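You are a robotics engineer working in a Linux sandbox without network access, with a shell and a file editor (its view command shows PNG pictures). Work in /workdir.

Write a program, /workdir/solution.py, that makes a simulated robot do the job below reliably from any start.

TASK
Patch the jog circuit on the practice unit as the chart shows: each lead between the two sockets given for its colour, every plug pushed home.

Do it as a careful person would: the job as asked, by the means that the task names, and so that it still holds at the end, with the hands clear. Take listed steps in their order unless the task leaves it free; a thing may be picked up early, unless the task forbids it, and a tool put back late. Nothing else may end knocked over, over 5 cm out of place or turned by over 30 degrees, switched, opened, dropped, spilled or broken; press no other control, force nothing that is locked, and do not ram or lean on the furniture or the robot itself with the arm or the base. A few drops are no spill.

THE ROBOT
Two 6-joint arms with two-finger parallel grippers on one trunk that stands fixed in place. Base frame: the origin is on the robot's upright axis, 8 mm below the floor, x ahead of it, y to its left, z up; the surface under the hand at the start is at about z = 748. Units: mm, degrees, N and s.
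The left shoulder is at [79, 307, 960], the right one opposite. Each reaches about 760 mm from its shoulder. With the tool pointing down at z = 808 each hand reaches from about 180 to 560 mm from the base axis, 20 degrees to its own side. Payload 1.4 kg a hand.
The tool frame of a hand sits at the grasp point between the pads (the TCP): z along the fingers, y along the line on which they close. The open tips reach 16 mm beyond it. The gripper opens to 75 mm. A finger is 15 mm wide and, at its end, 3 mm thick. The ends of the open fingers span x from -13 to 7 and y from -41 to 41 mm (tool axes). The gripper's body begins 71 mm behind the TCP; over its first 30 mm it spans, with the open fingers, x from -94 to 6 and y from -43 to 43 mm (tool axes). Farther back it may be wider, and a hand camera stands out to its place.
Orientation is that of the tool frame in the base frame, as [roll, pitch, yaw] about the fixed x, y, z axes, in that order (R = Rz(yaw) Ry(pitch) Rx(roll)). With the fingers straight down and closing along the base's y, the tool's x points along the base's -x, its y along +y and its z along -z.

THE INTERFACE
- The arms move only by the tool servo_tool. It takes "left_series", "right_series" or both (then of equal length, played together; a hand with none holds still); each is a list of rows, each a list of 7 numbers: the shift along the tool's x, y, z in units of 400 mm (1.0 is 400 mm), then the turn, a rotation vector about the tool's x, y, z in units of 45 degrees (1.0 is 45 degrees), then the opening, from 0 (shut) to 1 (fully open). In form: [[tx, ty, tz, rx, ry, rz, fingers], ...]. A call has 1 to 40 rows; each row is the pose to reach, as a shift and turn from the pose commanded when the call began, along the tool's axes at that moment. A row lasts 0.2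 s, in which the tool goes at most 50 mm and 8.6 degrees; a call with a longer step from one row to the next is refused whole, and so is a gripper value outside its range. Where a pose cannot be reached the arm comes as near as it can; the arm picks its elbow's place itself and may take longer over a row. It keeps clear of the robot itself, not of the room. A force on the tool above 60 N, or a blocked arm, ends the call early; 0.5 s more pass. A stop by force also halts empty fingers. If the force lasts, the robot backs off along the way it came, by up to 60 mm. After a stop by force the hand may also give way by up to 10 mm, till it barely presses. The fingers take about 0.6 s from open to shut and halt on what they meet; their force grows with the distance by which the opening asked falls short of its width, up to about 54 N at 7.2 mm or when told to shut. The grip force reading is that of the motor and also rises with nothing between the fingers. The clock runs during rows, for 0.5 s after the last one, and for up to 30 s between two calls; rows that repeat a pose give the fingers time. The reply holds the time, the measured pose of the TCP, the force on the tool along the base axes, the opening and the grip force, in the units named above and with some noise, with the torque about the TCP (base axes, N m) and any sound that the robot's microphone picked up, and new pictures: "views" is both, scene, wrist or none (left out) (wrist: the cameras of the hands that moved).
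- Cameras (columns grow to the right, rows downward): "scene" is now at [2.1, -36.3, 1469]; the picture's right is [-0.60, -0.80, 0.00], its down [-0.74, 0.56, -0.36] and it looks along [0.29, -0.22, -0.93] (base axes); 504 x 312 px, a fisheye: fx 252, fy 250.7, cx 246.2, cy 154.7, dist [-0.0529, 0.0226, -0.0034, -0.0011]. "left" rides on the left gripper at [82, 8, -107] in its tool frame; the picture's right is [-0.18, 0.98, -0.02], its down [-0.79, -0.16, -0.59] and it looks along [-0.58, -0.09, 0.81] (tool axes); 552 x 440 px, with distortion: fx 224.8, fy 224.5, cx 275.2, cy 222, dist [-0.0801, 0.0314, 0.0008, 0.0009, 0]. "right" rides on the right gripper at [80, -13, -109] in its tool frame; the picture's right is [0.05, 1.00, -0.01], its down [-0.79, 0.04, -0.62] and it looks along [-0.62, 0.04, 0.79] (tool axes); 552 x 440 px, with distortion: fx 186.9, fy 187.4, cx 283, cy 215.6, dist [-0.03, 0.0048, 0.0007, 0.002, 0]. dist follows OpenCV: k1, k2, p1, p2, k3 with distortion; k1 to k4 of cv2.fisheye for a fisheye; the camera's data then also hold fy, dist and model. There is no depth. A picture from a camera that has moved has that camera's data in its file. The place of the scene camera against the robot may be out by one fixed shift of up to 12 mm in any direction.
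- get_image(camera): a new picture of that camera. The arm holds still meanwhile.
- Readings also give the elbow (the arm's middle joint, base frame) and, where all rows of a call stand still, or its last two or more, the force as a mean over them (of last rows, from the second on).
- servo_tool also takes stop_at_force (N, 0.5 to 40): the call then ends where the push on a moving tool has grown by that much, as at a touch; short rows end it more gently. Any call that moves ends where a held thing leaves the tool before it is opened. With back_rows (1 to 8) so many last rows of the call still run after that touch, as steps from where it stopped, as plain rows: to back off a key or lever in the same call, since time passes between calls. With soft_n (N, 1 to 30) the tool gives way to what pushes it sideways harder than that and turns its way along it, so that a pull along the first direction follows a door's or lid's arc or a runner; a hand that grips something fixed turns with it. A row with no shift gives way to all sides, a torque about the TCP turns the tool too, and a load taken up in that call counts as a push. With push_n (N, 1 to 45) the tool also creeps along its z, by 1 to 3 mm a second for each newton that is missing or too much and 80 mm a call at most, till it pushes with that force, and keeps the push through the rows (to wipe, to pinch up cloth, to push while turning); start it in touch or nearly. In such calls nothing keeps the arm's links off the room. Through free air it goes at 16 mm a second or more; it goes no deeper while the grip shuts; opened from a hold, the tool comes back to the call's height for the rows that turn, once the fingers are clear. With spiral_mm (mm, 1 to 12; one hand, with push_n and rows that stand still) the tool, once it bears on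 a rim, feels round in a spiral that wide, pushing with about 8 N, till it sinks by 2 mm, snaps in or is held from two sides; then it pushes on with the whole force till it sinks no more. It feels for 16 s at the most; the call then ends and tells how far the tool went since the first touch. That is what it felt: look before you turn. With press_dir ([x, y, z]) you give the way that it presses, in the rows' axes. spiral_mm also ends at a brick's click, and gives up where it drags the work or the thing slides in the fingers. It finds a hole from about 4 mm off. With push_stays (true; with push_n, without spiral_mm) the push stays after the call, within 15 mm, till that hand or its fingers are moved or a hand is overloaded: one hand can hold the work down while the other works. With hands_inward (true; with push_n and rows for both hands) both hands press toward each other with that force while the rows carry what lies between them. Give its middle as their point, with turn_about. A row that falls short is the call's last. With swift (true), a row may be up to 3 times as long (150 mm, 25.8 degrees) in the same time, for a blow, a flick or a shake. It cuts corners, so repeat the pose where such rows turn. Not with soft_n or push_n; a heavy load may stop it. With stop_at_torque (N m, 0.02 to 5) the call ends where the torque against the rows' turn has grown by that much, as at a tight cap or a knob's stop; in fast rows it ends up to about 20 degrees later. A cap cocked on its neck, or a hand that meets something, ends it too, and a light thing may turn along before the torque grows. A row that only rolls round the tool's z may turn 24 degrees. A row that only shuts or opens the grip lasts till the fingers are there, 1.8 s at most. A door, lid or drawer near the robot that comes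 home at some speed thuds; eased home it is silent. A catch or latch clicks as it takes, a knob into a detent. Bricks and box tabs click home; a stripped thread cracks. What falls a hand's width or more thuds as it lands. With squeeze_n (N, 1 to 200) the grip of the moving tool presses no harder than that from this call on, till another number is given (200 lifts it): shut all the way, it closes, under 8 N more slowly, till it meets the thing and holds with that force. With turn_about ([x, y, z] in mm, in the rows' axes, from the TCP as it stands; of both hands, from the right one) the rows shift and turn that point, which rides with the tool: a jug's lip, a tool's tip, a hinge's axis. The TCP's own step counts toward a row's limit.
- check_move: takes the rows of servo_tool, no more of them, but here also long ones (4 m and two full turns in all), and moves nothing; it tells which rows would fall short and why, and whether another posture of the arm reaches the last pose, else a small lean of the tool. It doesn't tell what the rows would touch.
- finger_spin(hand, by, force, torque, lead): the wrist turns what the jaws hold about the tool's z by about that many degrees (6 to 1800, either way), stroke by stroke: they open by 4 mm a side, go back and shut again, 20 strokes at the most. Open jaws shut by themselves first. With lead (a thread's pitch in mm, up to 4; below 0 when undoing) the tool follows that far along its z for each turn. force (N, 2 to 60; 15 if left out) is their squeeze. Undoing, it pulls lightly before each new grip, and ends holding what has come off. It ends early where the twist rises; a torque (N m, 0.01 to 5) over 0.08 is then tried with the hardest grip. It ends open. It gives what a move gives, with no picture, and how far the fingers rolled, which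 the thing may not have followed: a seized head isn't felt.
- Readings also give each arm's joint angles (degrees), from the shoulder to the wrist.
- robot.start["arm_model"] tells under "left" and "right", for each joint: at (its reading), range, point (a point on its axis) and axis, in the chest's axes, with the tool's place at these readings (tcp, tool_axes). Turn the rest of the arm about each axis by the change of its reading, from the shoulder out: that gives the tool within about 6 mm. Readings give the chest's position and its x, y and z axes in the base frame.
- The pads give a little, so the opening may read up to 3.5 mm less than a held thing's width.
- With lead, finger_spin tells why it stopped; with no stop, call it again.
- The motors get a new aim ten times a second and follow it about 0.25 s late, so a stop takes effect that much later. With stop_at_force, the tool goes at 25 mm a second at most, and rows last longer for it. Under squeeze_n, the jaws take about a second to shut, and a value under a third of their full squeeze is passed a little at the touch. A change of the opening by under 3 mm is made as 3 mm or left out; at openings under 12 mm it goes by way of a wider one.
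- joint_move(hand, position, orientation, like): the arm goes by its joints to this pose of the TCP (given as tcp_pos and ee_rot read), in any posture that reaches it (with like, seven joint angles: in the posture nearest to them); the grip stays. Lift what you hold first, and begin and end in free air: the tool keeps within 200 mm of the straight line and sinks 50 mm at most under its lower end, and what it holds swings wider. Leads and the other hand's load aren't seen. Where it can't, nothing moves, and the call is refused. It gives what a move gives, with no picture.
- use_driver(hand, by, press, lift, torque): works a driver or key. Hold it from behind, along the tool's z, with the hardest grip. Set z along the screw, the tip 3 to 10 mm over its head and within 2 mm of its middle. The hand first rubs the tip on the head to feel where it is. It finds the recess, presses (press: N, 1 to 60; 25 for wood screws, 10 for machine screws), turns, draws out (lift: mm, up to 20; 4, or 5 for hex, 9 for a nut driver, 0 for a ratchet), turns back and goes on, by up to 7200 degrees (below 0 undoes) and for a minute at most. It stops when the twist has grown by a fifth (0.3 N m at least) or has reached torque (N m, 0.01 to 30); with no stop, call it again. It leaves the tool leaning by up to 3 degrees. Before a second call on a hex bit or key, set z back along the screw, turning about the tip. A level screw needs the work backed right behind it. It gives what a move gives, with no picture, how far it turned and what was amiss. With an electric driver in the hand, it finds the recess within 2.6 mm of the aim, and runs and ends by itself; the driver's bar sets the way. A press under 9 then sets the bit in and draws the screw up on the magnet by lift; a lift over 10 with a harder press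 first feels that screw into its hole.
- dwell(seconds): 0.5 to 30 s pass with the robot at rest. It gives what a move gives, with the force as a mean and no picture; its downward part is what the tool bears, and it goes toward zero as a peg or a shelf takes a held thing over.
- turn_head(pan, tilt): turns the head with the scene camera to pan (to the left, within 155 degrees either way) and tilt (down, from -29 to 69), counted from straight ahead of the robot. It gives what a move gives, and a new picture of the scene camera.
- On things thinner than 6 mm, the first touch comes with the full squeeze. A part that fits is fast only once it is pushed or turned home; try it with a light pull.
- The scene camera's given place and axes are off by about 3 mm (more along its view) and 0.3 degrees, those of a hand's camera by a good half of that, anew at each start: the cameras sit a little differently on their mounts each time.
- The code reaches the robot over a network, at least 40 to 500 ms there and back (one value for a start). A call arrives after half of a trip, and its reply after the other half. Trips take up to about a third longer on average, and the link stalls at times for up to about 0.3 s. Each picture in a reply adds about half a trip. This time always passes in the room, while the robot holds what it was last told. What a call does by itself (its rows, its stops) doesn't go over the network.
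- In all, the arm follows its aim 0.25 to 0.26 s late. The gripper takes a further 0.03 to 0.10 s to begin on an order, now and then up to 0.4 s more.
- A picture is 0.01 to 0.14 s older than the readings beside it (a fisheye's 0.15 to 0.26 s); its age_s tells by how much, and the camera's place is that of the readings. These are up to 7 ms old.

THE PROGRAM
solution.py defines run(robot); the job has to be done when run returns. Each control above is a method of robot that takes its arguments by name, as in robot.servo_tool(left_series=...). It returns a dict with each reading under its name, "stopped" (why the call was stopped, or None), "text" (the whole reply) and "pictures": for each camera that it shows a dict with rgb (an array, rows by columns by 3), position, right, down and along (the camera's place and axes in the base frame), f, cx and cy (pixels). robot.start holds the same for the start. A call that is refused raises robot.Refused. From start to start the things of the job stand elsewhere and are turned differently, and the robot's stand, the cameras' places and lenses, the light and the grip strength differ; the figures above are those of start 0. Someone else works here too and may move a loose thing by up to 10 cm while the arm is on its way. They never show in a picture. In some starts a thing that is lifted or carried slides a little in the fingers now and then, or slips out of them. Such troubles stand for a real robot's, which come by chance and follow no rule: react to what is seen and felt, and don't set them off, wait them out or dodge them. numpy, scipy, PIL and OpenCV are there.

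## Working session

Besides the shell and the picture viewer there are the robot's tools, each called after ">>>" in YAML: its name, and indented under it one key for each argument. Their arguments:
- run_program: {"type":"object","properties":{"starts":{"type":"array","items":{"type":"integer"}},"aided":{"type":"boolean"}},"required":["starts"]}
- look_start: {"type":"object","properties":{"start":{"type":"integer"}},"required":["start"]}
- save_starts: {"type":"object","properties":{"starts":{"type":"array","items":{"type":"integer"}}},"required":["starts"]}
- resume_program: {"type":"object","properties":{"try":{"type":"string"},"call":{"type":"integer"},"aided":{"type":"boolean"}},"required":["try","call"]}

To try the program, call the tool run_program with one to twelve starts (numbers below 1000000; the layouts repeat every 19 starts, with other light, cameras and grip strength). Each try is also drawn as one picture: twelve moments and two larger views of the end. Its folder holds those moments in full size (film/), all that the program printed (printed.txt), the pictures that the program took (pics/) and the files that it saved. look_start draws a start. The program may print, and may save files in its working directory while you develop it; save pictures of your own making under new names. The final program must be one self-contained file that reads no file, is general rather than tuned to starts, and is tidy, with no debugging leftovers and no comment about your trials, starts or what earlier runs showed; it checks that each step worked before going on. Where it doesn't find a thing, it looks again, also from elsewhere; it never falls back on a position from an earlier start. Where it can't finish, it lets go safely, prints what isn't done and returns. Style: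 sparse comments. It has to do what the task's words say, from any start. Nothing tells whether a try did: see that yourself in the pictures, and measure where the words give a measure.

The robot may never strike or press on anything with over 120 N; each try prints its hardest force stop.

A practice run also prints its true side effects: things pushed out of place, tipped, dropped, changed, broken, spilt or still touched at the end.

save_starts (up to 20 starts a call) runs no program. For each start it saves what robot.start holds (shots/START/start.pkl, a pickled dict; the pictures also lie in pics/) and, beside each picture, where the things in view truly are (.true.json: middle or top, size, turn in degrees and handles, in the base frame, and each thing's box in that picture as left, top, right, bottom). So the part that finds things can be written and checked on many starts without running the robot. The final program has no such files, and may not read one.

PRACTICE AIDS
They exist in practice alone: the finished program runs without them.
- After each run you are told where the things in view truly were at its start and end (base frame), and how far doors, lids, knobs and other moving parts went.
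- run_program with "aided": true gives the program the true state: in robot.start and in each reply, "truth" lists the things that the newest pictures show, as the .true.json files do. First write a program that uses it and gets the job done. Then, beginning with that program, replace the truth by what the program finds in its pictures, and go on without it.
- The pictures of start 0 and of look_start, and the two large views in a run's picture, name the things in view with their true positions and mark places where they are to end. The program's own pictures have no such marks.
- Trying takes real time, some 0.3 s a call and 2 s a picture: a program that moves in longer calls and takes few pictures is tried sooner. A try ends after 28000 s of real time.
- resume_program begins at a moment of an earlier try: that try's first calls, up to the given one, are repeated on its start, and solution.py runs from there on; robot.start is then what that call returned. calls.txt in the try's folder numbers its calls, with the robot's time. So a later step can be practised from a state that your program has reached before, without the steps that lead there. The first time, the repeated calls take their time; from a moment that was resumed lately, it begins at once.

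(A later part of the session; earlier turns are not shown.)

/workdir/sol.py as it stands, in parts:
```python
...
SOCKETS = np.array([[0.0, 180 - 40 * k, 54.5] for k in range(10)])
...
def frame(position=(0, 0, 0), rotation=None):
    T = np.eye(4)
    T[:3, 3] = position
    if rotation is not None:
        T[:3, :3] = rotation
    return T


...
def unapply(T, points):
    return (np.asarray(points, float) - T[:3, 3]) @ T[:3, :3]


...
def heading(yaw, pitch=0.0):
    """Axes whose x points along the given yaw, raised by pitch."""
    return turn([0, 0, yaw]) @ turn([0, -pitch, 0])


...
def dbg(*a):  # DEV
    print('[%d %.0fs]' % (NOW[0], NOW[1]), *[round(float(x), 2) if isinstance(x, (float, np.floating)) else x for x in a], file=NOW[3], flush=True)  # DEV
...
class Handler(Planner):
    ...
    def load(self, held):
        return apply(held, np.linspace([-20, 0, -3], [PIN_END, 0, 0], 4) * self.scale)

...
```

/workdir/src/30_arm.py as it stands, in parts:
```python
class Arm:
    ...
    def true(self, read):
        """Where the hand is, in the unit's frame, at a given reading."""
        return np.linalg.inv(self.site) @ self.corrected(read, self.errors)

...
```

View /workdir/v/m.png

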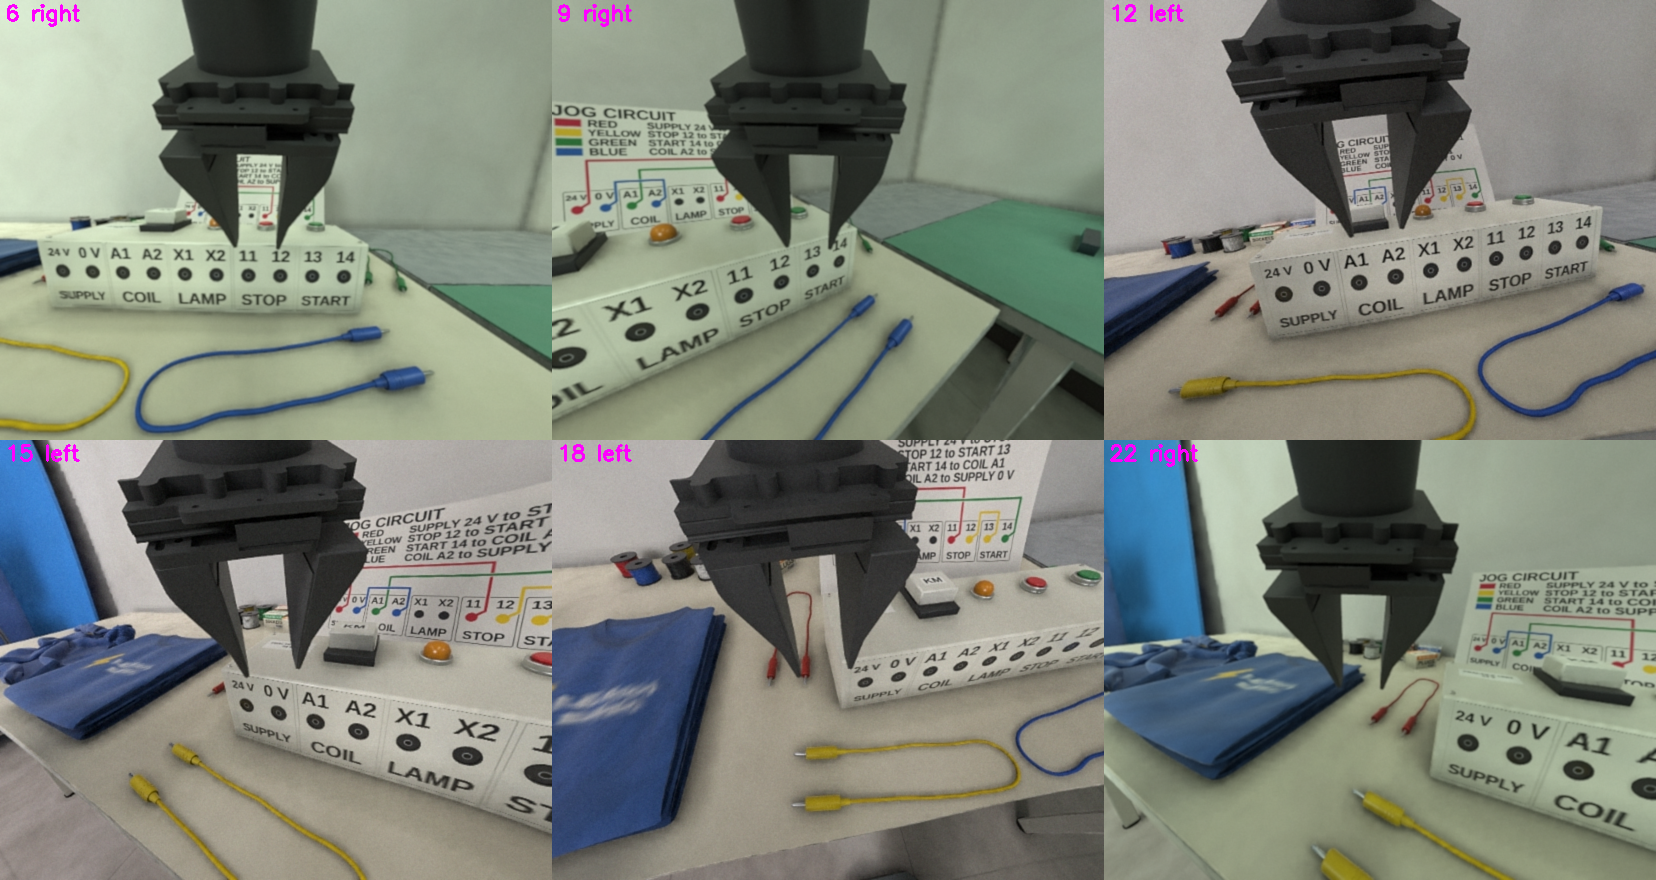

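```bash
cd /workdir; cat t11.py lay.py; python3 - <<'E'
import json,glob
for s in range(19):
    T={}
    for f in glob.glob(f'shots/{s}/pics/*.true.json'):
        for t in json.load(open(f))['things']: T[t['name']]=t
    u=T.get('practice unit')
    print(s,u and (u['centre'],u['size'],u['yaw']+90,u['foot_top_z']))
E
```

```text
from lay import *
import time,sol
class Rob: pass
for n in (0,3,6,7,11,12,13,14,15,17,18,35):
    U,s,P,T=layout(n)
    rob=Rob(); rob.start=pickle.load(open(f'shots/{n}/start.pkl','rb')); j=Job(rob)
    j.believe(np.r_[U[:3,3],yaw_of(U[:3,0]),s,j.state[5:]])
    j.wiring=dict(red=[0,6],blue=[1,3],green=[2,9],yellow=[7,8]); j.chart=(frame([280,0,90]),[-95,-230,-150],[150,230,200])
    j.workers=list(j.arms.values())
    for c in HUES:
        j.loose[c]=[np.linalg.inv(U)@p@(frame([13,0,0],heading(180)) if c in('green','blue') else np.eye(4)) for p in P[c]]
    j.bench=cv2.convexHull(np.array([*corners([0,-UNIT_HALF],[UNIT_DEPTH,UNIT_HALF])*s,*(p[:2,3] for l in j.loose.values() for p in l)],np.float32))
    out=[]
    j.survey=lambda c:None; j.pick=lambda a,c,p,g:out.append(f'{c[0]}{a.side[0].upper()}{"" if g==(31,0,0) else g}'.replace(' ','')); j.lay_down=lambda a,c,h,sp:out.append('>%d,%d,%d;'%(*sp[:2,3],round(yaw_of(sp[:3,0]))))
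    j.insert=lambda a,c,h,k:(j.filled.__setitem__(k,c),out.append(f'>{k};'))
    sol.dbg=lambda *a:None
    t=time.time()
    try:
        for i in range(16):
            if j.open_leads(): j.step()
    except Trouble as e: out.append(str(e))
    print(n,round(time.time()-t),''.join(out).replace(';','; '))
from sol import *
import pickle,json,glob
def truths(n):
    d={}
    for f in glob.glob(f'shots/{n}/**/*.true.json',recursive=True):
        j=json.load(open(f)); j=j if isinstance(j,list) else j.get('things',j)
        for t in j: d[(t['name'],tuple(t.get('centre',t.get('top',[]))))]=t
    return list(d.values())
def layout(n):
    T=[t for m in (n,) for t in truths(m)]
    u=[t for t in T if t['name']=='practice unit']
    if not u: return None
    u=u[0]; s=u['size'][0]/416.5
    U=frame([*u['centre'][:2],u['foot_top_z'][0]],heading(u['yaw']+90))@frame([-u['size'][1]/2,0,0])
    P={c:[frame(t['centre'],heading(t['yaw']+90))@frame([-6.5,0,0]) for t in T if t['name']==c+' practice plug'] for c in HUES}
    return U,s,P,T
if __name__=='__main__':
  for n in list(range(20))+[22,35,37,38,41]:
    l=layout(n)
    if not l: print(n,None); continue
    U,s,P,T=l
    print(n,U[:3,3].round(),round(yaw_of(U[:3,0])),round(s,2),' | '.join(c[0]+' '+' '.join('(%d,%d,%d)'%(*unapply(U,p[:3,3])[:2],yaw_of(U[:3,:3].T@p[:3,0])) for p in P[c]) for c in P),{tuple(t['size']) for t in T if 'plug' in t['name']})
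0 ([520.0, -143.0, 810.0], [412.0, 125.0, 125.0], -2.0, [748.0, 873.0])
1 None
2 None
3 ([515.0, 123.0, 794.0], [409.0, 124.0, 124.0], 0.0, [732.0, 856.0])
4 ([570.0, 19.0, 796.0], [366.0, 111.0, 111.0], -5.0, [741.0, 852.0])
5 None
6 ([510.0, 174.0, 807.0], [427.0, 129.0, 129.0], 3.0, [742.0, 872.0])
7 ([533.0, 22.0, 793.0], [389.0, 118.0, 118.0], -8.0, [734.0, 852.0])
8 None
9 None
10 None
11 ([527.0, 65.0, 793.0], [387.0, 117.0, 117.0], -6.0, [735.0, 852.0])
12 ([579.0, 137.0, 809.0], [419.0, 127.0, 127.0], -6.0, [746.0, 873.0])
13 ([533.0, -18.0, 806.0], [420.0, 127.0, 127.0], 9.0, [743.0, 870.0])
14 ([560.0, -81.0, 799.0], [380.0, 115.0, 115.0], 5.0, [741.0, 856.0])
15 ([538.0, -151.0, 806.0], [425.0, 129.0, 129.0], 4.0, [742.0, 870.0])
16 ([421.0, 407.0, 804.0], [379.0, 115.0, 115.0], 57.0, [747.0, 862.0])
17 ([524.0, 78.0, 794.0], [380.0, 115.0, 115.0], 12.0, [737.0, 852.0])
18 ([440.0, -400.0, 796.0], [395.0, 120.0, 120.0], -39.0, [736.0, 856.0])
```

```bash
cd /workdir; cat > sl.py <<'E'
from lg import *
import sys
from sol import *
log=load(sys.argv[1]); a,b=map(int,sys.argv[2].split('-')); colour=sys.argv[3]; side=sys.argv[4]
U0=None
for i in range(a,b+1):
    n,kw,r=log[i]
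    T=r.get('truth') or []
    u=[t for t in T if t['name']=='practice unit']
    f=r.get(side+'_mean force',r.get(side+'_contact_force'))
    s=f'{i} {r["time"]:.0f} tcp {np.array(r[side+"_tcp_pos"])} F {np.array(f)} w {r[side+"_grip_width"]}'
    if u:
        u=u[0]; U=frame([*u['centre'][:2],u['foot_top_z'][0]],heading(u['yaw']+90))@frame([-u['size'][1]/2,0,0])
        P=[t for t in T if t['name']==colour+' practice plug' and np.linalg.norm(np.array(t['centre'])-r[side+"_tcp_pos"])<45]
        s+=f' unit {u["centre"][:2]} {u["yaw"]+90}'+''.join(f' plug {unapply(U,t["centre"])} {t["yaw"]-u["yaw"]} {t["tilt"]}' for t in P)
    print(s,'SNAP' if 'snap' in r['text'] else '')
E
python3 sl.py 12/3 32-43 yellow left; echo;  python3 sl.py 12/3 55-65 yellow left; echo; python3 sl.py 12/3 77-88 blue left; echo; python3 sl.py 12/11 30-39 blue left; echo; python3 sl.py 12/11 52-62 blue left; echo; python3 sl.py 12/0 33-41 yellow right
```

```text
32 95 tcp [402.2  19.8 799. ] F [-3.5  2.8  0.9] w 11.8 unit [515.0, 123.0] 0.0 plug [-28. -99.  53.] 0.0 94 
33 96 tcp [404.1  17.6 799.3] F [-3.2  3.1  1. ] w 11.8 unit [515.0, 123.0] 0.0 plug [ -25. -100.   54.] 0.0 94 
34 98 tcp [403.7  19.2 798.1] F [ 0.8 -1.5  0.1] w 11.8 unit [515.0, 123.0] 0.0 plug [-26. -99.  53.] 0.0 94 
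35 100 tcp [409.   20.6 798.4] F [-6.8  3.9  3.4] w 11.8 unit [515.0, 123.0] 0.0 plug [-22. -98.  53.] 0.0 93 
36 102 tcp [413.6  20.9 799.6] F [-10.2   3.   -0.5] w 11.8 unit [515.0, 123.0] 0.0 plug [-19. -98.  53.] 0.0 93 
37 103 tcp [418.   21.2 801.2] F [-14.8   2.6  -3.1] w 11.8 unit [515.0, 123.0] 0.0 plug [-16. -98.  53.] 0.0 93 
38 105 tcp [421.9  22.1 802.2] F [-23.9   3.2  -2.3] w 11.8 unit [515.0, 123.0] 0.0 plug [-14. -98.  53.] 0.0 93 
39 107 tcp [423.6  22.4 802.2] F [-24.6   2.5   0.9] w 11.8 unit [515.0, 123.0] 0.0 plug [-14. -98.  53.] 0.0 92 
40 109 tcp [469.2  17.9 819.6] F [  1.3   2.9 -17.7] w 11.8 unit [558.0, 131.0] 5.0 plug [-10.9 -99.   65. ] 0.0 83 
41 111 tcp [440.2  21.8 807.5] F [14.3  0.6 -8.4] w 12.2 unit [541.0, 131.0] 1.0 plug [-11.7 -98.7  58. ] 0.0 86 
42 112 tcp [419.9  21.2 800.5] F [ 5.4 -1.9 -3.8] w 24.0 unit [541.0, 131.0] 1.0 
43 114 tcp [407.5  20.1 853.7] F [ 0.4  0.1 -1.9] w 24.0 unit [541.0, 131.0] 1.0 

55 143 tcp [431.8 -17.3 803.3] F [-3.7  3.6  0.5] w 11.8 unit [541.0, 131.0] 1.0 plug [ -24.5 -140.5   57. ] 1.0 93 
56 144 tcp [429.9 -14.6 800.7] F [ 2.9 -3.  -1.1] w 11.8 unit [541.0, 131.0] 1.0 plug [ -26.4 -137.5   54. ] 1.0 93 
57 146 tcp [430.3 -14.7 802.8] F [ 2.5 -2.7 -2.6] w 11.8 unit [541.0, 131.0] 1.0 plug [ -25.4 -138.5   56. ] 1.0 93 
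58 148 tcp [435.3 -14.3 802.5] F [-5.3  4.9 -0.1] w 11.8 unit [541.0, 131.0] 1.0 plug [ -21.4 -138.6   56. ] 1.0 92 
59 149 tcp [440.2 -13.5 804. ] F [-6.4 -0.8 -1.6] w 11.8 unit [541.0, 131.0] 1.0 plug [ -18.4 -138.6   56. ] 1.0 92 
60 151 tcp [447.7 -14.1 805.3] F [-10.    1.7  -8.3] w 11.8 unit [543.0, 131.0] 3.0 plug [ -18.2 -136.    56. ] 0.0 93 
61 152 tcp [462.5 -16.  810.5] F [-11.3   2.4 -13. ] w 11.8 unit [549.0, 131.0] 5.0 plug [ -16.2 -136.7   58. ] -2.0 88 
62 155 tcp [480.4 -19.  816.1] F [ -7.2   1.2 -16. ] w 11.8 unit [561.0, 132.0] 8.0 plug [ -15.8 -136.5   61. ] -2.0 84 
63 157 tcp [493.6 -19.3 821.6] F [ -0.9  -0.7 -16.2] w 11.8 unit [573.0, 134.0] 9.0 plug [ -15.3 -136.6   66. ] -1.0 82 
64 160 tcp [448.5 -11.8 807.4] F [  1.1   6.1 -12.8] w 11.8 unit [548.0, 138.0] 3.0 plug [ -16.3 -137.1   55. ] -1.0 86 
65 161 tcp [448.1  -9.8 806.3] F [ 3.1 -2.5 -1.3] w 24.0 unit [547.0, 138.0] 2.0 plug [ -13.8 -137.4   55. ] 0.0 86 

77 189 tcp [415.8 176.7 835.1] F [-2.6  2.1 -0.9] w 11.8 unit [547.0, 138.0] 2.0 plug [-44.6  42.7  90. ] 176.0 91 
78 190 tcp [419.  188.7 820.3] F [ 0.  -0.9  1.1] w 11.8 unit [547.0, 138.0] 2.0 plug [-40.1  56.6  75. ] 180.0 91 
79 192 tcp [432.2 190.2 798.3] F [-3.4  0.8  1. ] w 11.8 unit [547.0, 138.0] 2.0 plug [-27.   58.1  53. ] 181.0 91 
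80 194 tcp [437.7 191.2 798. ] F [-9.7  0.8  7.9] w 11.8 unit [547.0, 138.0] 2.0 plug [-22.  58.  53.] 181.0 91 
81 196 tcp [442.9 191.3 799.8] F [-8.6  0.7 -0.1] w 11.8 unit [547.0, 138.0] 2.0 plug [-18.   57.8  54. ] 181.0 91 
82 198 tcp [451.2 192.  801.7] F [-13.6   2.2  -7.7] w 11.8 unit [550.0, 138.0] 2.0 plug [-15.   58.7  54. ] 181.0 91 
83 200 tcp [461.2 194.9 804.6] F [ -7.9   1.9 -12.5] w 11.8 unit [558.0, 139.0] -1.0 plug [-16.   57.6  54. ] 184.0 89 
84 203 tcp [474.2 195.5 809.2] F [ -0.8   0.9 -15.3] w 11.8 unit [571.0, 139.0] -2.0 plug [-15.   57.3  58. ] 184.0 87 
85 206 tcp [498.5 190.5 825. ] F [  1.4   0.3 -13.5] w 12.2 unit [599.0, 135.0] -1.0 plug [-16.   57.6  72. ] 183.0 80 
86 209 tcp [457.3 186.4 805. ] F [10.5 -0.7 -9.2] w 11.8 unit [563.0, 138.0] 3.0 plug [-16.1  58.2  55. ] 181.0 86 
87 210 tcp [457.9 186.5 804.1] F [ 2.5  0.1 -0.8] w 23.7 unit [563.0, 138.0] 3.0 plug [-16.1  58.2  55. ] 181.0 86 
88 212 tcp [434.2 189.  853.8] F [ 0.3  0.2 -2.7] w 23.7 unit [563.0, 138.0] 3.0 

30 98 tcp [434.6 131.4 795.2] F [-3.6  1.1  1. ] w 11.2 unit [527.0, 65.0] -6.0 plug [-22.8  55.8  52. ] 180.0 92 
31 99 tcp [432.8 130.2 792.2] F [ 2.2 -0.9  0.4] w 11.2 unit [527.0, 65.0] -6.0 plug [-24.8  55.6  49. ] 180.0 92 
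32 101 tcp [433. 129. 793.] F [ 2.  -0.5 -1.5] w 11.2 unit [527.0, 65.0] -6.0 plug [-23.7  54.7  50. ] 179.0 92 
33 103 tcp [436.7 130.7 792.7] F [-5.9  2.   3.4] w 11.2 unit [527.0, 65.0] -6.0 plug [-21.7  54.9  50. ] 179.0 91 
34 105 tcp [443.  129.6 795.2] F [-4.4  1.8 -4.5] w 11.2 unit [527.0, 65.0] -6.0 plug [-16.7  55.4  50. ] 179.0 92 
35 107 tcp [448.1 129.7 796. ] F [-12.4   3.9  -5.5] w 11.2 unit [527.0, 65.0] -6.0 plug [-13.7  55.8  50. ] 179.0 92 
36 109 tcp [453.7 129.6 796.6] F [-8.9 -0.2 -5.9] w 11.2 unit [527.0, 65.0] -6.0 plug [-9.6 55.2 50. ] 179.0 92 SNAP
37 111 tcp [447.4 127.8 794. ] F [ 7.9 -2.8 -6.9] w 11.2 unit [527.0, 65.0] -6.0 plug [-9.6 55.2 50. ] 179.0 92 
38 112 tcp [447.6 128.  793.6] F [ 1.  -0.1 -2.1] w 24.0 unit [527.0, 65.0] -6.0 plug [-9.6 55.2 50. ] 180.0 91 
39 114 tcp [436.9 129.2 848.1] F [ 0.4  0.5 -2.5] w 24.0 unit [527.0, 65.0] -6.0 

52 143 tcp [425.2 204.2 812.7] F [ 1.7 -0.8  0. ] w 11.2 unit [527.0, 65.0] -6.0 plug [-37.3 126.7  71. ] 180.0 95 
53 146 tcp [440.5 204.9 791.3] F [-3.2  0.4  1.4] w 11.2 unit [527.0, 65.0] -6.0 plug [-22.5 129.2  49. ] 181.0 93 
54 147 tcp [442.5 204.8 791.7] F [-12.9   1.   12.9] w 11.2 unit [527.0, 65.0] -6.0 plug [-21.5 129.4  50. ] 181.0 92 
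55 149 tcp [451.  203.5 793.2] F [-10.1   2.3   0.4] w 11.2 unit [527.0, 65.0] -6.0 plug [-14.4 129.1  50. ] 181.0 93 
56 151 tcp [454.3 203.6 794.7] F [-14.5   0.7   0.6] w 11.2 unit [527.0, 65.0] -6.0 plug [-13.4 129.2  50. ] 181.0 93 
57 153 tcp [466.5 204.1 797.6] F [ -9.8   2.  -10.9] w 11.2 unit [533.0, 66.0] -8.0 plug [-11.1 128.6  51. ] 183.0 90 
58 156 tcp [484.1 206.8 802.7] F [ -7.    3.2 -10.9] w 11.6 unit [546.0, 67.0] -10.0 plug [-10.1 130.1  56. ] 182.0 87 
59 159 tcp [506.  206.9 816.8] F [-6.   7.2 -8.1] w 12.4 unit [562.0, 65.0] -13.0 plug [-10.5 129.8  69. ] 182.0 80 
60 162 tcp [463.7 199.6 797.9] F [ 12.6  -2.5 -10.7] w 11.2 unit [538.0, 63.0] -6.0 plug [-10.4 129.5  51. ] 180.0 88 
61 163 tcp [453.5 202.1 794.8] F [ 4.2 -0.9 -4.5] w 24.4 unit [538.0, 63.0] -6.0 plug [-10.4 129.5  51. ] 180.0 89 
62 165 tcp [441.9 202.2 848.2] F [ 0.3  0.7 -2.3] w 24.4 unit [538.0, 63.0] -6.0 

33 107 tcp [ 408.2 -238.2  808.4] F [-3.  -0.3  1.2] w 11.8 unit [520.0, -143.0] -2.0 plug [-25.1 -98.1  55. ] 0.0 96 
34 108 tcp [ 408.5 -239.   807.5] F [-2.2  0.1  1.6] w 11.8 unit [520.0, -143.0] -2.0 plug [-24.1 -98.1  54. ] 0.0 96 
35 110 tcp [ 413.8 -239.8  805.8] F [-5.7 -0.2  3.8] w 11.5 unit [520.0, -143.0] -2.0 plug [-20.1 -98.9  52. ] 0.0 95 
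36 112 tcp [ 416.1 -239.5  808.2] F [-6.6 -1.1 -7.5] w 11.5 unit [520.0, -143.0] -2.0 plug [-19.1 -98.9  52. ] 0.0 95 
37 114 tcp [ 422.3 -239.7  812.1] F [-9.4 -1.  -9.8] w 11.5 unit [520.0, -143.0] -2.0 plug [-15.1 -98.8  54. ] 0.0 91 
38 116 tcp [ 428.1 -240.   814. ] F [-15.9  -1.   -2.8] w 11.5 unit [520.0, -143.0] -2.0 plug [-10.1 -98.6  55. ] 0.0 88 SNAP
39 118 tcp [ 423.1 -238.8  810.7] F [ 1.1 -0.1  3. ] w 11.5 unit [520.0, -143.0] -2.0 plug [-10.1 -98.6  54. ] 0.0 88 
40 119 tcp [ 423.9 -238.9  811. ] F [0.  0.  2.6] w 23.5 unit [520.0, -143.0] -2.0 plug [-10.1 -98.6  54. ] 0.0 90 
41 121 tcp [ 414.2 -238.8  865. ] F [-0.1 -0.6 -2.3] w 23.5 unit [520.0, -143.0] -2.0 
```

```bash
cd /workdir; grep -E "near|fit|down|shut|in hand" runs/012_start0/dbg.txt | cut -c1-200 | head -60; grep -E "near|fit|down|shut|in hand" runs/012_start11/dbg.txt | cut -c1-200 | head -20;
```

```text
[25 91s] near [-104.   247.7    6.3   83.5   -0.2] err [-1  3  0  0  0] [93. 93. 69.]
[26 94s] fit [-106.4  246.9    6.3   83.9   -0.2] err [-3  2  0  1  0] 0.92 False
[29 98s] fit [-106.   243.4    7.1   84.    -0.2] err [-3 -1  1  1  0] 0.84 False
[29 98s] down 1.5 [-3.2 -4.6  6.2] [-2.6 -0.3 -0. ]
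[30 100s] shut 11.8 [-3.4 -4.1  4.4]
[31 101s] in hand [ 0.1 -0.3  0.2 -0.   4.3  0.7] 0.91 [-106.2  240.9   40.5   84.7   -4.5] err [ 1 -2  2  1  0] tip [-6.9  0.4 -7. ]
[32 105s] in hand [ 0.1 -0.7  0.1 -0.   1.2  0.3] 0.84 [-50.6 -99.5  73.2  -0.3  -1.3] err [-5 -1  1  0  5] tip [-6.9  0.7 -7.2]
[34 108s] in hand [ 0.1 -0.6  0.1  0.  -2.1  0. ] 0.86 [-35.9 -98.9  54.3  -0.1   2.2] err [-5 -1  1  0  6] tip [-7.2  0.6 -7. ]
[43 130s] near [-46.8 218.4   6.3  90.9  -0.3] err [-1  2  0  0  0] [91. 67.]
[44 132s] fit [-47.  216.4   6.3  90.9  -0.3] err [-1  0  0  0  0] 0.89 False
[47 136s] fit [-46.9 212.    7.3  90.5  -0.3] err [-1 -5  1  0  0] 0.85 False
[47 136s] down 1.5 [-5.1 -4.9  6.5] [-3.5 -0.4  0. ]
[48 138s] fit [-47.1 216.1   7.3  90.8  -0.3] err [-1 -1  1  0  0] 0.9 False
[52 142s] fit [-47.5 212.5   7.7  90.8  -0.3] err [-1 -4  2  0  0] 0.83 False
[52 142s] down 3.5 [-3.5 -3.4  6.8] [-3.7  0.3 -0. ]
[53 144s] fit [-47.7 216.4   7.7  90.9  -0.3] err [-1  0  2  0  0] 0.9 False
[57 149s] fit [-47.4 212.7   7.6  90.6  -0.3] err [-1 -4  2  0  0] 0.85 False
[57 149s] down 3.5 [-2.  -2.   6.4] [-3.7 -0.5 -0. ]
[58 150s] shut 11.8 [-0.7 -0.9  4.1]
[59 152s] in hand [ 0.4 -0.4  0.8 -0.   4.9  0.5] 0.9 [-52.3 208.9  41.6  90.5  -5.2] err [-1 -2  2  0  0] tip [-6.2  0.4 -6.3]
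[60 157s] in hand [ 0.1 -0.6  0.   0.  -0.   0.2] 0.89 [ -50.3 -139.8   74.9   -0.    -0.1] err [-6  0  2 -7  6] tip [-6.2  0.6 -6.3]
[61 159s] in hand [ 0.1 -0.7 -0.  -0.  -0.6 -0.2] 0.9 [ -36.6 -138.8   53.7   -0.6    0.7] err [-6 -1  2 -8  6] tip [-6.4  0.7 -6.3]
[70 180s] near [ -88.5 -202.     6.3  -79.9   -0.2] err [ 0 -1  0  0  0] [92. 90.]
[71 184s] fit [ -89.2 -202.8    6.3  -80.2   -0.2] err [-1 -2  0  0  0] 0.91 False
[74 187s] fit [ -90.5 -198.5    7.4  -79.8   -0.2] err [-2  2  1  0  0] 0.9 False
[74 187s] down 1.5 [-2.   1.9 11.7] [-5.  -0.3  0. ]
[75 189s] fit [ -89.1 -199.3    7.4  -79.8   -0.2] err [-1  1  1  0  0] 0.91 False
[78 192s] fit [ -90.2 -197.8    7.8  -79.6   -0.2] err [-2  3  2  0  0] 0.9 False
[78 192s] down 1.5 [-3.   0.4  8. ] [-2.8 -0.9  0. ]
[79 194s] shut 11.8 [-2.3 -0.1  7.6]
[80 195s] in hand [ 0.2 -0.6  0.3 -0.   4.4  0.8] 0.9 [ -90.6 -196.7   42.9  -78.8   -4.7] err [-1  4  2  1  0] tip [-6.8  0.7 -7.1]
[81 201s] in hand [ 0.1 -0.8 -0.  -0.   0.   0.1] 0.87 [-49.5  57.4  74.8  -1.    0.3] err [-5  0  1  0  5] tip [-6.8  0.8 -7.1]
[83 205s] in hand [ 0.1 -0.6  0.2  0.  -1.5  0.4] 0.88 [-35.3  59.5  53.9   0.5   1.6] err [-5  0  1  0  5] tip [-7.2  0.6 -7.1]
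[92 226s] near [ -40.1 -192.5    6.3  -74.5   -0.2] err [ 0 -1  0  0  0] [91.]
[93 228s] fit [ -40.9 -191.7    6.3  -77.8   -0.2] err [-1 -1  0 -3  0] 0.82 False
[96 231s] fit [ -44.2 -185.2    8.4  -72.9   -0.3] err [-4  6  2  2  0] 0.38 False
[98 241s] near [ -40.4 -192.5    6.3  -74.7   -0.2] err [ 0 -1  0  0  0] [92.]
[99 243s] fit [ -41.4 -192.4    6.3  -77.2   -0.2] err [-1 -1  0 -2  0] 0.83 False
[102 246s] fit [ -30.  -217.7    8.1  -66.4   -0.2] err [ 11 -26   2   9   0] 0.01 False
[104 256s] near [ -40.5 -192.6    6.3  -74.6   -0.2] err [ 0 -1  0  0  0] [91.]
[105 258s] fit [ -40.7 -195.5    6.2  -73.1   -0.2] err [ 0 -4  0  2  0] 0.82 False
[108 262s] fit [ -44.1 -187.5    8.5  -74.3   -0.2] err [-4  4  2  1  0] 0.88 False
[108 262s] down 1.5 [-5.7  1.3 13.8] [-10.4   0.8   0. ]
[109 264s] fit [ -41.9 -189.3    8.4  -74.5   -0.3] err [-1  2  2  1  0] 0.89 False
[112 267s] fit [ -43.9 -186.6    9.3  -74.4   -0.3] err [-3  5  3  1  0] 0.85 False
[112 267s] down 1.5 [-1.5  0.5  5.7] [-3.9 -0.9  0. ]
[113 269s] fit [ -42.6 -189.2    9.3  -74.3   -0.3] err [-2  2  3  1  0] 0.85 False
[116 272s] fit [ -43.9 -186.5    9.   -74.5   -0.3] err [-3  5  3  0  0] 0.87 False
[116 272s] down 1.5 [-3.7 -0.4  4.7] [-3.5  0.2 -0. ]
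[117 274s] shut 11.8 [-3.1 -0.7  2.5]
[118 275s] in hand [ 0.6 -0.8  1.  -0.   5.9  0.8] 0.89 [ -50.9 -185.7   43.9  -72.6   -6. ] err [-2  6  2  2  0] tip [-6.4  0.9 -6.8]
[119 280s] in hand [ 0.1 -0.5  0.1  0.  -1.2  1.2] 0.89 [-50.8 137.3  75.6   0.3   1.1] err [-6  0  2  1  7] tip [-6.6  0.6 -6.7]
[120 282s] in hand [ 0.2 -0.5  0.4  0.  -2.   0.9] 0.88 [-36.  139.1  53.8   0.    2. ] err [-6  0  2  1  6] tip [-7.   0.6 -6.9]
[131 311s] near [ 81.3 293.    6.2 171.9   0.2] err [1 0 0 0 0] [91. 90.]
[132 313s] fit [ 81.5 292.8   6.2 172.1   0.2] err [2 0 0 0 0] 0.89 False
[137 319s] fit [ 82.  293.    4.1 172.2   0.2] err [ 2  0 -2  0  0] 0.85 False
[137 319s] down 5.5 [-1.7  0.1  5. ] [-0.4  0.6 -0. ]
[138 321s] shut 11.8 [-4.1  1.6  2.7]
[139 323s] in hand [  1.   -0.2  -1.2  -0.1 -10.9  -1.2] 0.88 [ 81.2 293.6  36.5 171.   11.2] err [ 3 -1  0 -1  0] tip [ 0.9  0.2 -5.3]
[140 328s] in hand [-0.1 -0.3  0.1 -0.  -1.6 -1.5] 0.83 [ -70.2  240.    36.3 -105.4    1.8] err [  0   1   0  -1 -10] tip [ 0.8  0.3 -5.4]
[22 80s] near [ -92.4 -143.7    5.9  -79.8   -0.2] err [-1  0  0 -1  0] [92. 92. 68. 65.]
[23 84s] fit [ -93.2 -143.8    5.9  -80.1   -0.2] err [-1  0  0 -1  0] 0.91 True
[26 87s] fit [ -94.5 -141.6    6.3  -80.6   -0.2] err [-3  2  0 -2  0] 0.87 True
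[26 87s] down 1.5 [-1.9  2.8  5.9] [-1.9  0.1 -0. ]
[27 89s] shut 11.2 [-1.3  1.1  4.8]
[28 90s] in hand [ 0.1  0.3  0.1  0.   3.9 -1. ] 0.92 [ -95.8 -138.7   39.2  -81.2   -4.4] err [-1  2  0 -1  0] tip [-7.4 -0.4 -6.5]
[29 96s] in hand [ 0.   0.4 -0.1  0.  -2.1  0.6] 0.9 [-49.6  54.   69.7   0.8   1.9] err [-3  2  0  1  4] tip [-7.6 -0.3 -6.2]
[32 101s] in hand [ 0.1  0.5  0.1  0.  -2.1  0.6] 0.89 [-33.5  56.   50.5   0.1   2.2] err [-3  1  1  1  2] tip [-7.9 -0.4 -6. ]
[41 122s] near [ -46.4 -119.3    5.8  -75.2   -0.3] err [-1  2  0  0  0] [92. 66.]
[42 125s] fit [ -46.4 -119.4    5.8  -75.3   -0.3] err [-1  2  0  0  0] 0.9 True
[45 129s] fit [ -48.  -114.7    7.1  -75.6   -0.3] err [-3  6  1 -1  0] 0.84 True
[45 129s] down 1.5 [-3.4  3.1  7.4] [-4.4  0.7 -0. ]
[46 131s] fit [ -46.7 -117.9    7.   -75.3   -0.3] err [-1  3  1  0  0] 0.89 True
[49 134s] fit [ -47.7 -114.4    7.2  -75.4   -0.3] err [-2  6  1  0  0] 0.82 True
[49 134s] down 1.5 [-4.2  3.2  5.5] [-2.8  0.3 -0. ]
[50 136s] shut 11.2 [-4.7  3.   3.9]
[51 137s] in hand [ 0.7  0.3  1.4  0.1  4.7 -1.5] 0.92 [ -53.3 -112.3   41.3  -76.3   -5.1] err [-2  5  1  0  0] tip [-6.9 -0.5 -6.6]
[52 143s] in hand [ 0.1  0.4  0.2 -0.  -2.2 -0.7] 0.9 [-49.  127.9  72.    0.1   2. ] err [-5  1  1  0  5] tip [-7.2 -0.5 -6.5]
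[53 146s] in hand [ 0.1  0.4  0.2  0.  -2.4  0. ] 0.9 [-34.  130.4  50.8   1.5   2.7] err [-5  1  2  0  3] tip [-7.6 -0.4 -6.4]
[65 174s] near [-127.3  232.5    5.9   99.2   -0.3] err [ 0 -2  0  0 -1] [93. 92. 70.]
```

```bash
cd /workdir; python3 lg.py 12/0 3 25-33; sed -n 24,42p runs/012_start0/calls.txt | cut -c1-160
```

```text
24 86.0 s servo_tool
25 91.0 s servo_tool
26 94.5 s servo_tool
27 96.3 s servo_tool
28 97.8 s servo_tool
29 98.0 s get_image
30 99.5 s servo_tool
31 100.9 s servo_tool
32 104.9 s servo_tool
33 107.0 s servo_tool
34 108.5 s servo_tool
35 110.3 s servo_tool
36 112.2 s servo_tool
37 114.1 s servo_tool
38 116.0 s servo_tool
39 117.7 s servo_tool
40 119.0 s servo_tool
41 120.9 s servo_tool
42 124.9 s servo_tool
```

View /workdir/v/m.png

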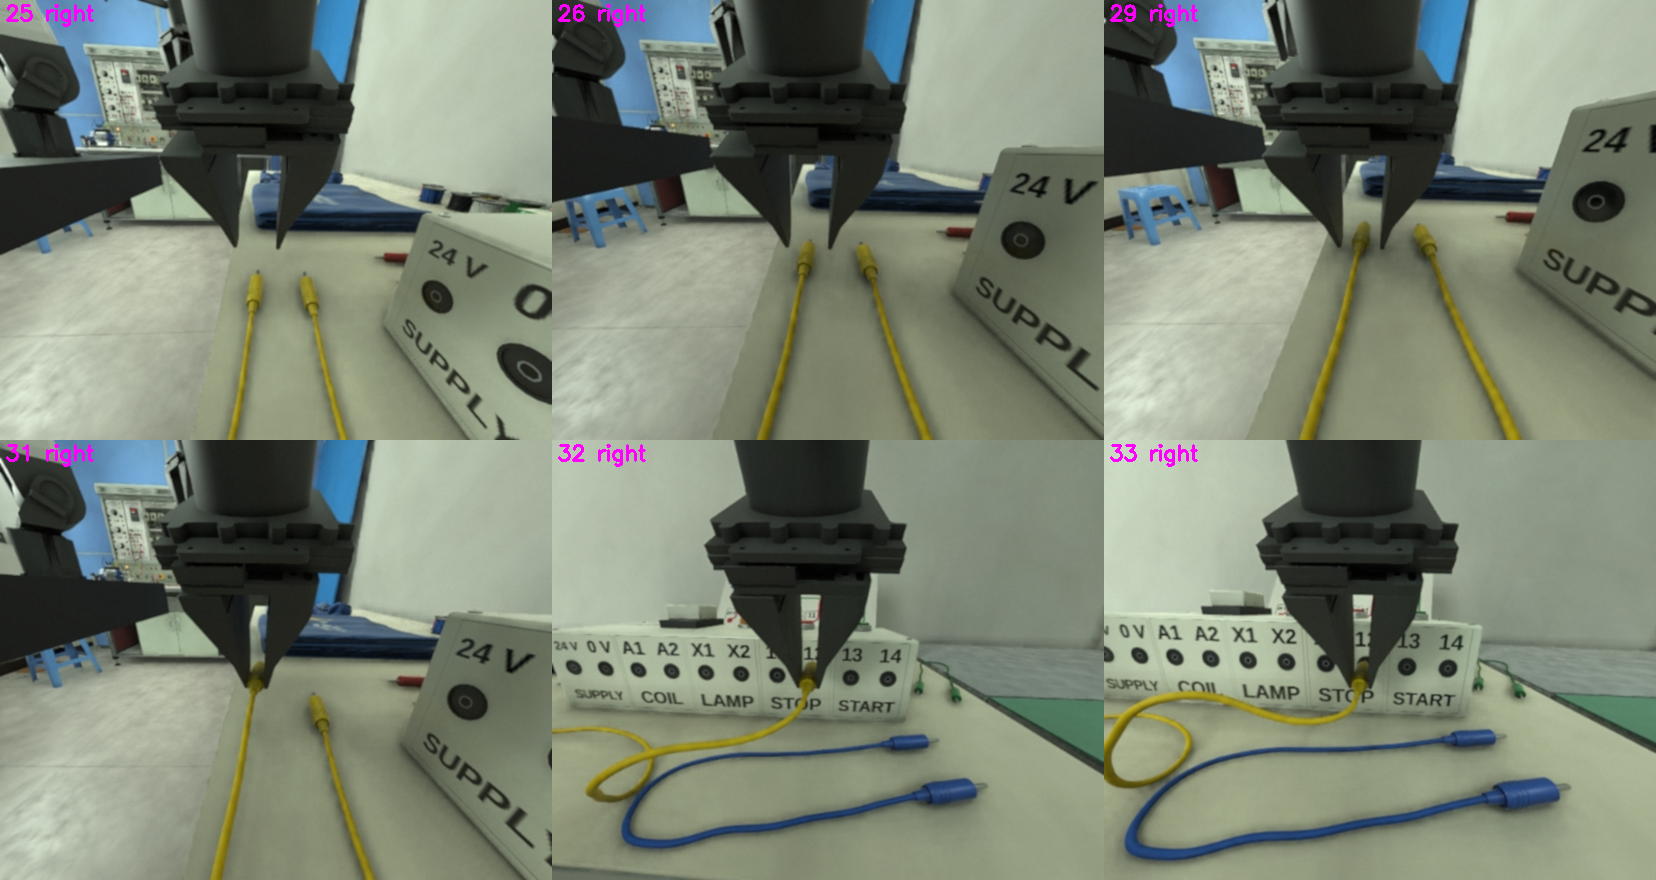

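```bash
cd /workdir; cat > cap.py <<'E'
from lg import *
import sys,re
from sol import *
for run in sys.argv[1:]:
    log=load(run); r_,st=run.split('/')
    L=open(f'runs/{int(r_):03d}_start{st}/dbg.txt').read().split('\n')
    for k,l in enumerate(L):
        m=re.match(r'\[(\d+) \d+s\] PLAN (\w+) (\d)',l)
        if m: colour,sock=m.group(2),int(m.group(3))
        m=re.match(r'\[(\d+) \d+s\] press 0 ',l)
        if m:
            i=int(m.group(1)); out=[]
            for j in (i-1,i,i+1,i+2):
                T=log[j][2].get('truth') or []
                u=[t for t in T if t['name']=='practice unit']
                if not u: continue
                u=u[0]; s=u['size'][0]/416.5; U=frame([*u['centre'][:2],u['foot_top_z'][0]],heading(u['yaw']+90))@frame([-u['size'][1]/2,0,0])
                P=[(unapply(U,t['centre'])-SOCKETS[sock]*s,t) for t in T if t['name']==colour+' practice plug']
                if not P: continue
                c,t=min(P,key=lambda p:np.linalg.norm(p[0]))
                yaw=(t['yaw']-u['yaw']+90)%180-90
                tip=c+heading(yaw,t['tilt']-90)[:,0]*24.5*s
                out.append('%s y%d p%d'%(tip.round(1),yaw,t['tilt']-90) if j<=i else '%.0f'%tip[0])
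            print(run,i,colour[0],sock,*out)
E
python3 cap.py 12/0 12/11 12/3
```

```text
12/0 35 y 7 [-0.   0.8  2.6] y0 p6 [ 4.  -0.   0.2] y0 p5 5 9
12/0 62 y 8 [0.2 3.3 0.6] y7 p6 [3.1 3.4 0. ] y7 p7 4 10
12/0 84 b 3 [0.5 0.7 1.2] y0 p5 [ 2.6 -0.3 -0.2] y0 p4 8 9
12/0 121 b 1 [0.7 0.2 0.6] y-1 p6 [ 2.8 -0.3  0.2] y0 p5 4 8
12/0 158 r 0 [-1.6 -0.6  1.8] y1 p4 [ 3.4  0.1 -0.2] y0 p4 7 13
12/0 187 r 6 [0.1 2.  4.5] y4 p13 [-0.3  1.5  5.2] y3 p17 0 0
12/0 196 r 6 [ 3.4 -0.7  0.7] y2 p11 [ 3.4 -1.2  0.3] y1 p10 4 5
12/0 205 r 6 [ 3.8 -0.2 -0.9] y1 p0 [ 3.7 -0.2 -0.2] y1 p4 5 9
12/11 33 b 3 [-0.9 -1.4  0.2] y-1 p2 [ 1.1 -1.2 -0.2] y-1 p1 6 9
12/11 54 b 1 [ 0.3 -0.4 -0.4] y1 p3 [ 1.3 -0.3  0.2] y1 p2 8 9
12/11 76 y 7 [-1.7  0.2  4.5] y1 p8 [0.3 1.  0.7] y0 p6 0 0
12/11 84 y 7 [-0.5 -0.1 -3.4] y0 p3 [-0.5 -0.5 -5.8] y-1 p2 -0 -0
12/11 92 y 7 [-0.  -0.1  4.7] y1 p6 [1.  0.6 0.9] y0 p4 3 4
12/11 117 y 8 [-1.6 -1.   2.1] y1 p7 [ 2.4 -0.3 -0.3] y0 p6 3 5
12/11 156 r 0 [1.9 0.  0.1] y1 p7 [ 4.9 -0.1  0.7] y1 p6 6 4
12/11 165 r 0 [-1.  -0.4 -4.3] y1 p6 [ 0.1 -0.4 -9.4] y1 p3 0 1
12/11 173 r 0 [ 0.1 -0.9  2.7] y1 p6 [7.2 0.1 0.3] y1 p5 5 5
12/11 182 r 0 [ 0.2 -0.5  0.3] y3 p5 [ 6.3 -0.3  0.9] y3 p4 8 6
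12/11 190 r 0 [ 5.7 -0.6  0.6] y0 p3 [ 7.7 -0.7  0.2] y0 p2 10 10
12/3 35 y 7 [-2.  -0.8  1.2] y0 p4 [2.  0.2 0.7] y0 p3 5 8
12/3 58 y 8 [-1.4 -0.6  3.7] y1 p3 [ 2.6 -0.7  3.3] y1 p2 6 6
12/3 80 b 3 [-3.  -0.4 -0.1] y1 p1 [ 2.  -0.5 -0.1] y1 p1 6 9
12/3 107 b 1 [-3.  -1.6  1.3] y0 p2 [3.1 0.  0.9] y0 p1 4 4
12/3 116 b 1 [-3.6 -0.9 -3.9] y0 p-1 [-0.7 -2.1 -7.4] y0 p-2 -1 1
12/3 123 b 1 [-2.2 -0.7  2.9] y-1 p1 [2.8 0.1 0.5] y-1 p0 4 2
12/3 130 b 1 [-2.5  2.1 -0.5] y0 p0 [-0.6  1.1 -4.4] y0 p-2 4 2
12/3 137 b 1 [-1.6 -3.3 -1.5] y-1 p0 [ 1.4 -4.4 -4.4] y-1 p-2 -1 1
12/3 164 b 1 [-3.8  0.6  1.5] y0 p0 [2.3 0.  0.5] y0 p0 4 4
12/3 177 b 1 [-6.8  4.  -8.3] y6 p-14 [ 0.2  3.  -7.3] y6 p-14 -0 -0
12/3 187 b 1 [-7.7  1.2 -0.7] y1 p-10 [0.3 1.7 1.3] y1 p-10 5 5
12/3 201 b 1 [-11.4   4.   -3.9] y3 p-13 [-1.3  3.5 -2.5] y3 p-12 -0 1
12/3 208 b 1 [-11.2  -3.5  -1.3] y0 p-9 [-2.2 -3.5 -1.3] y0 p-9 -0 -0
12/3 235 b 1 [-11.5   0.2   4.6] y-1 p-2 [-1.5  0.5  4.6] y-1 p-2 2 4
```

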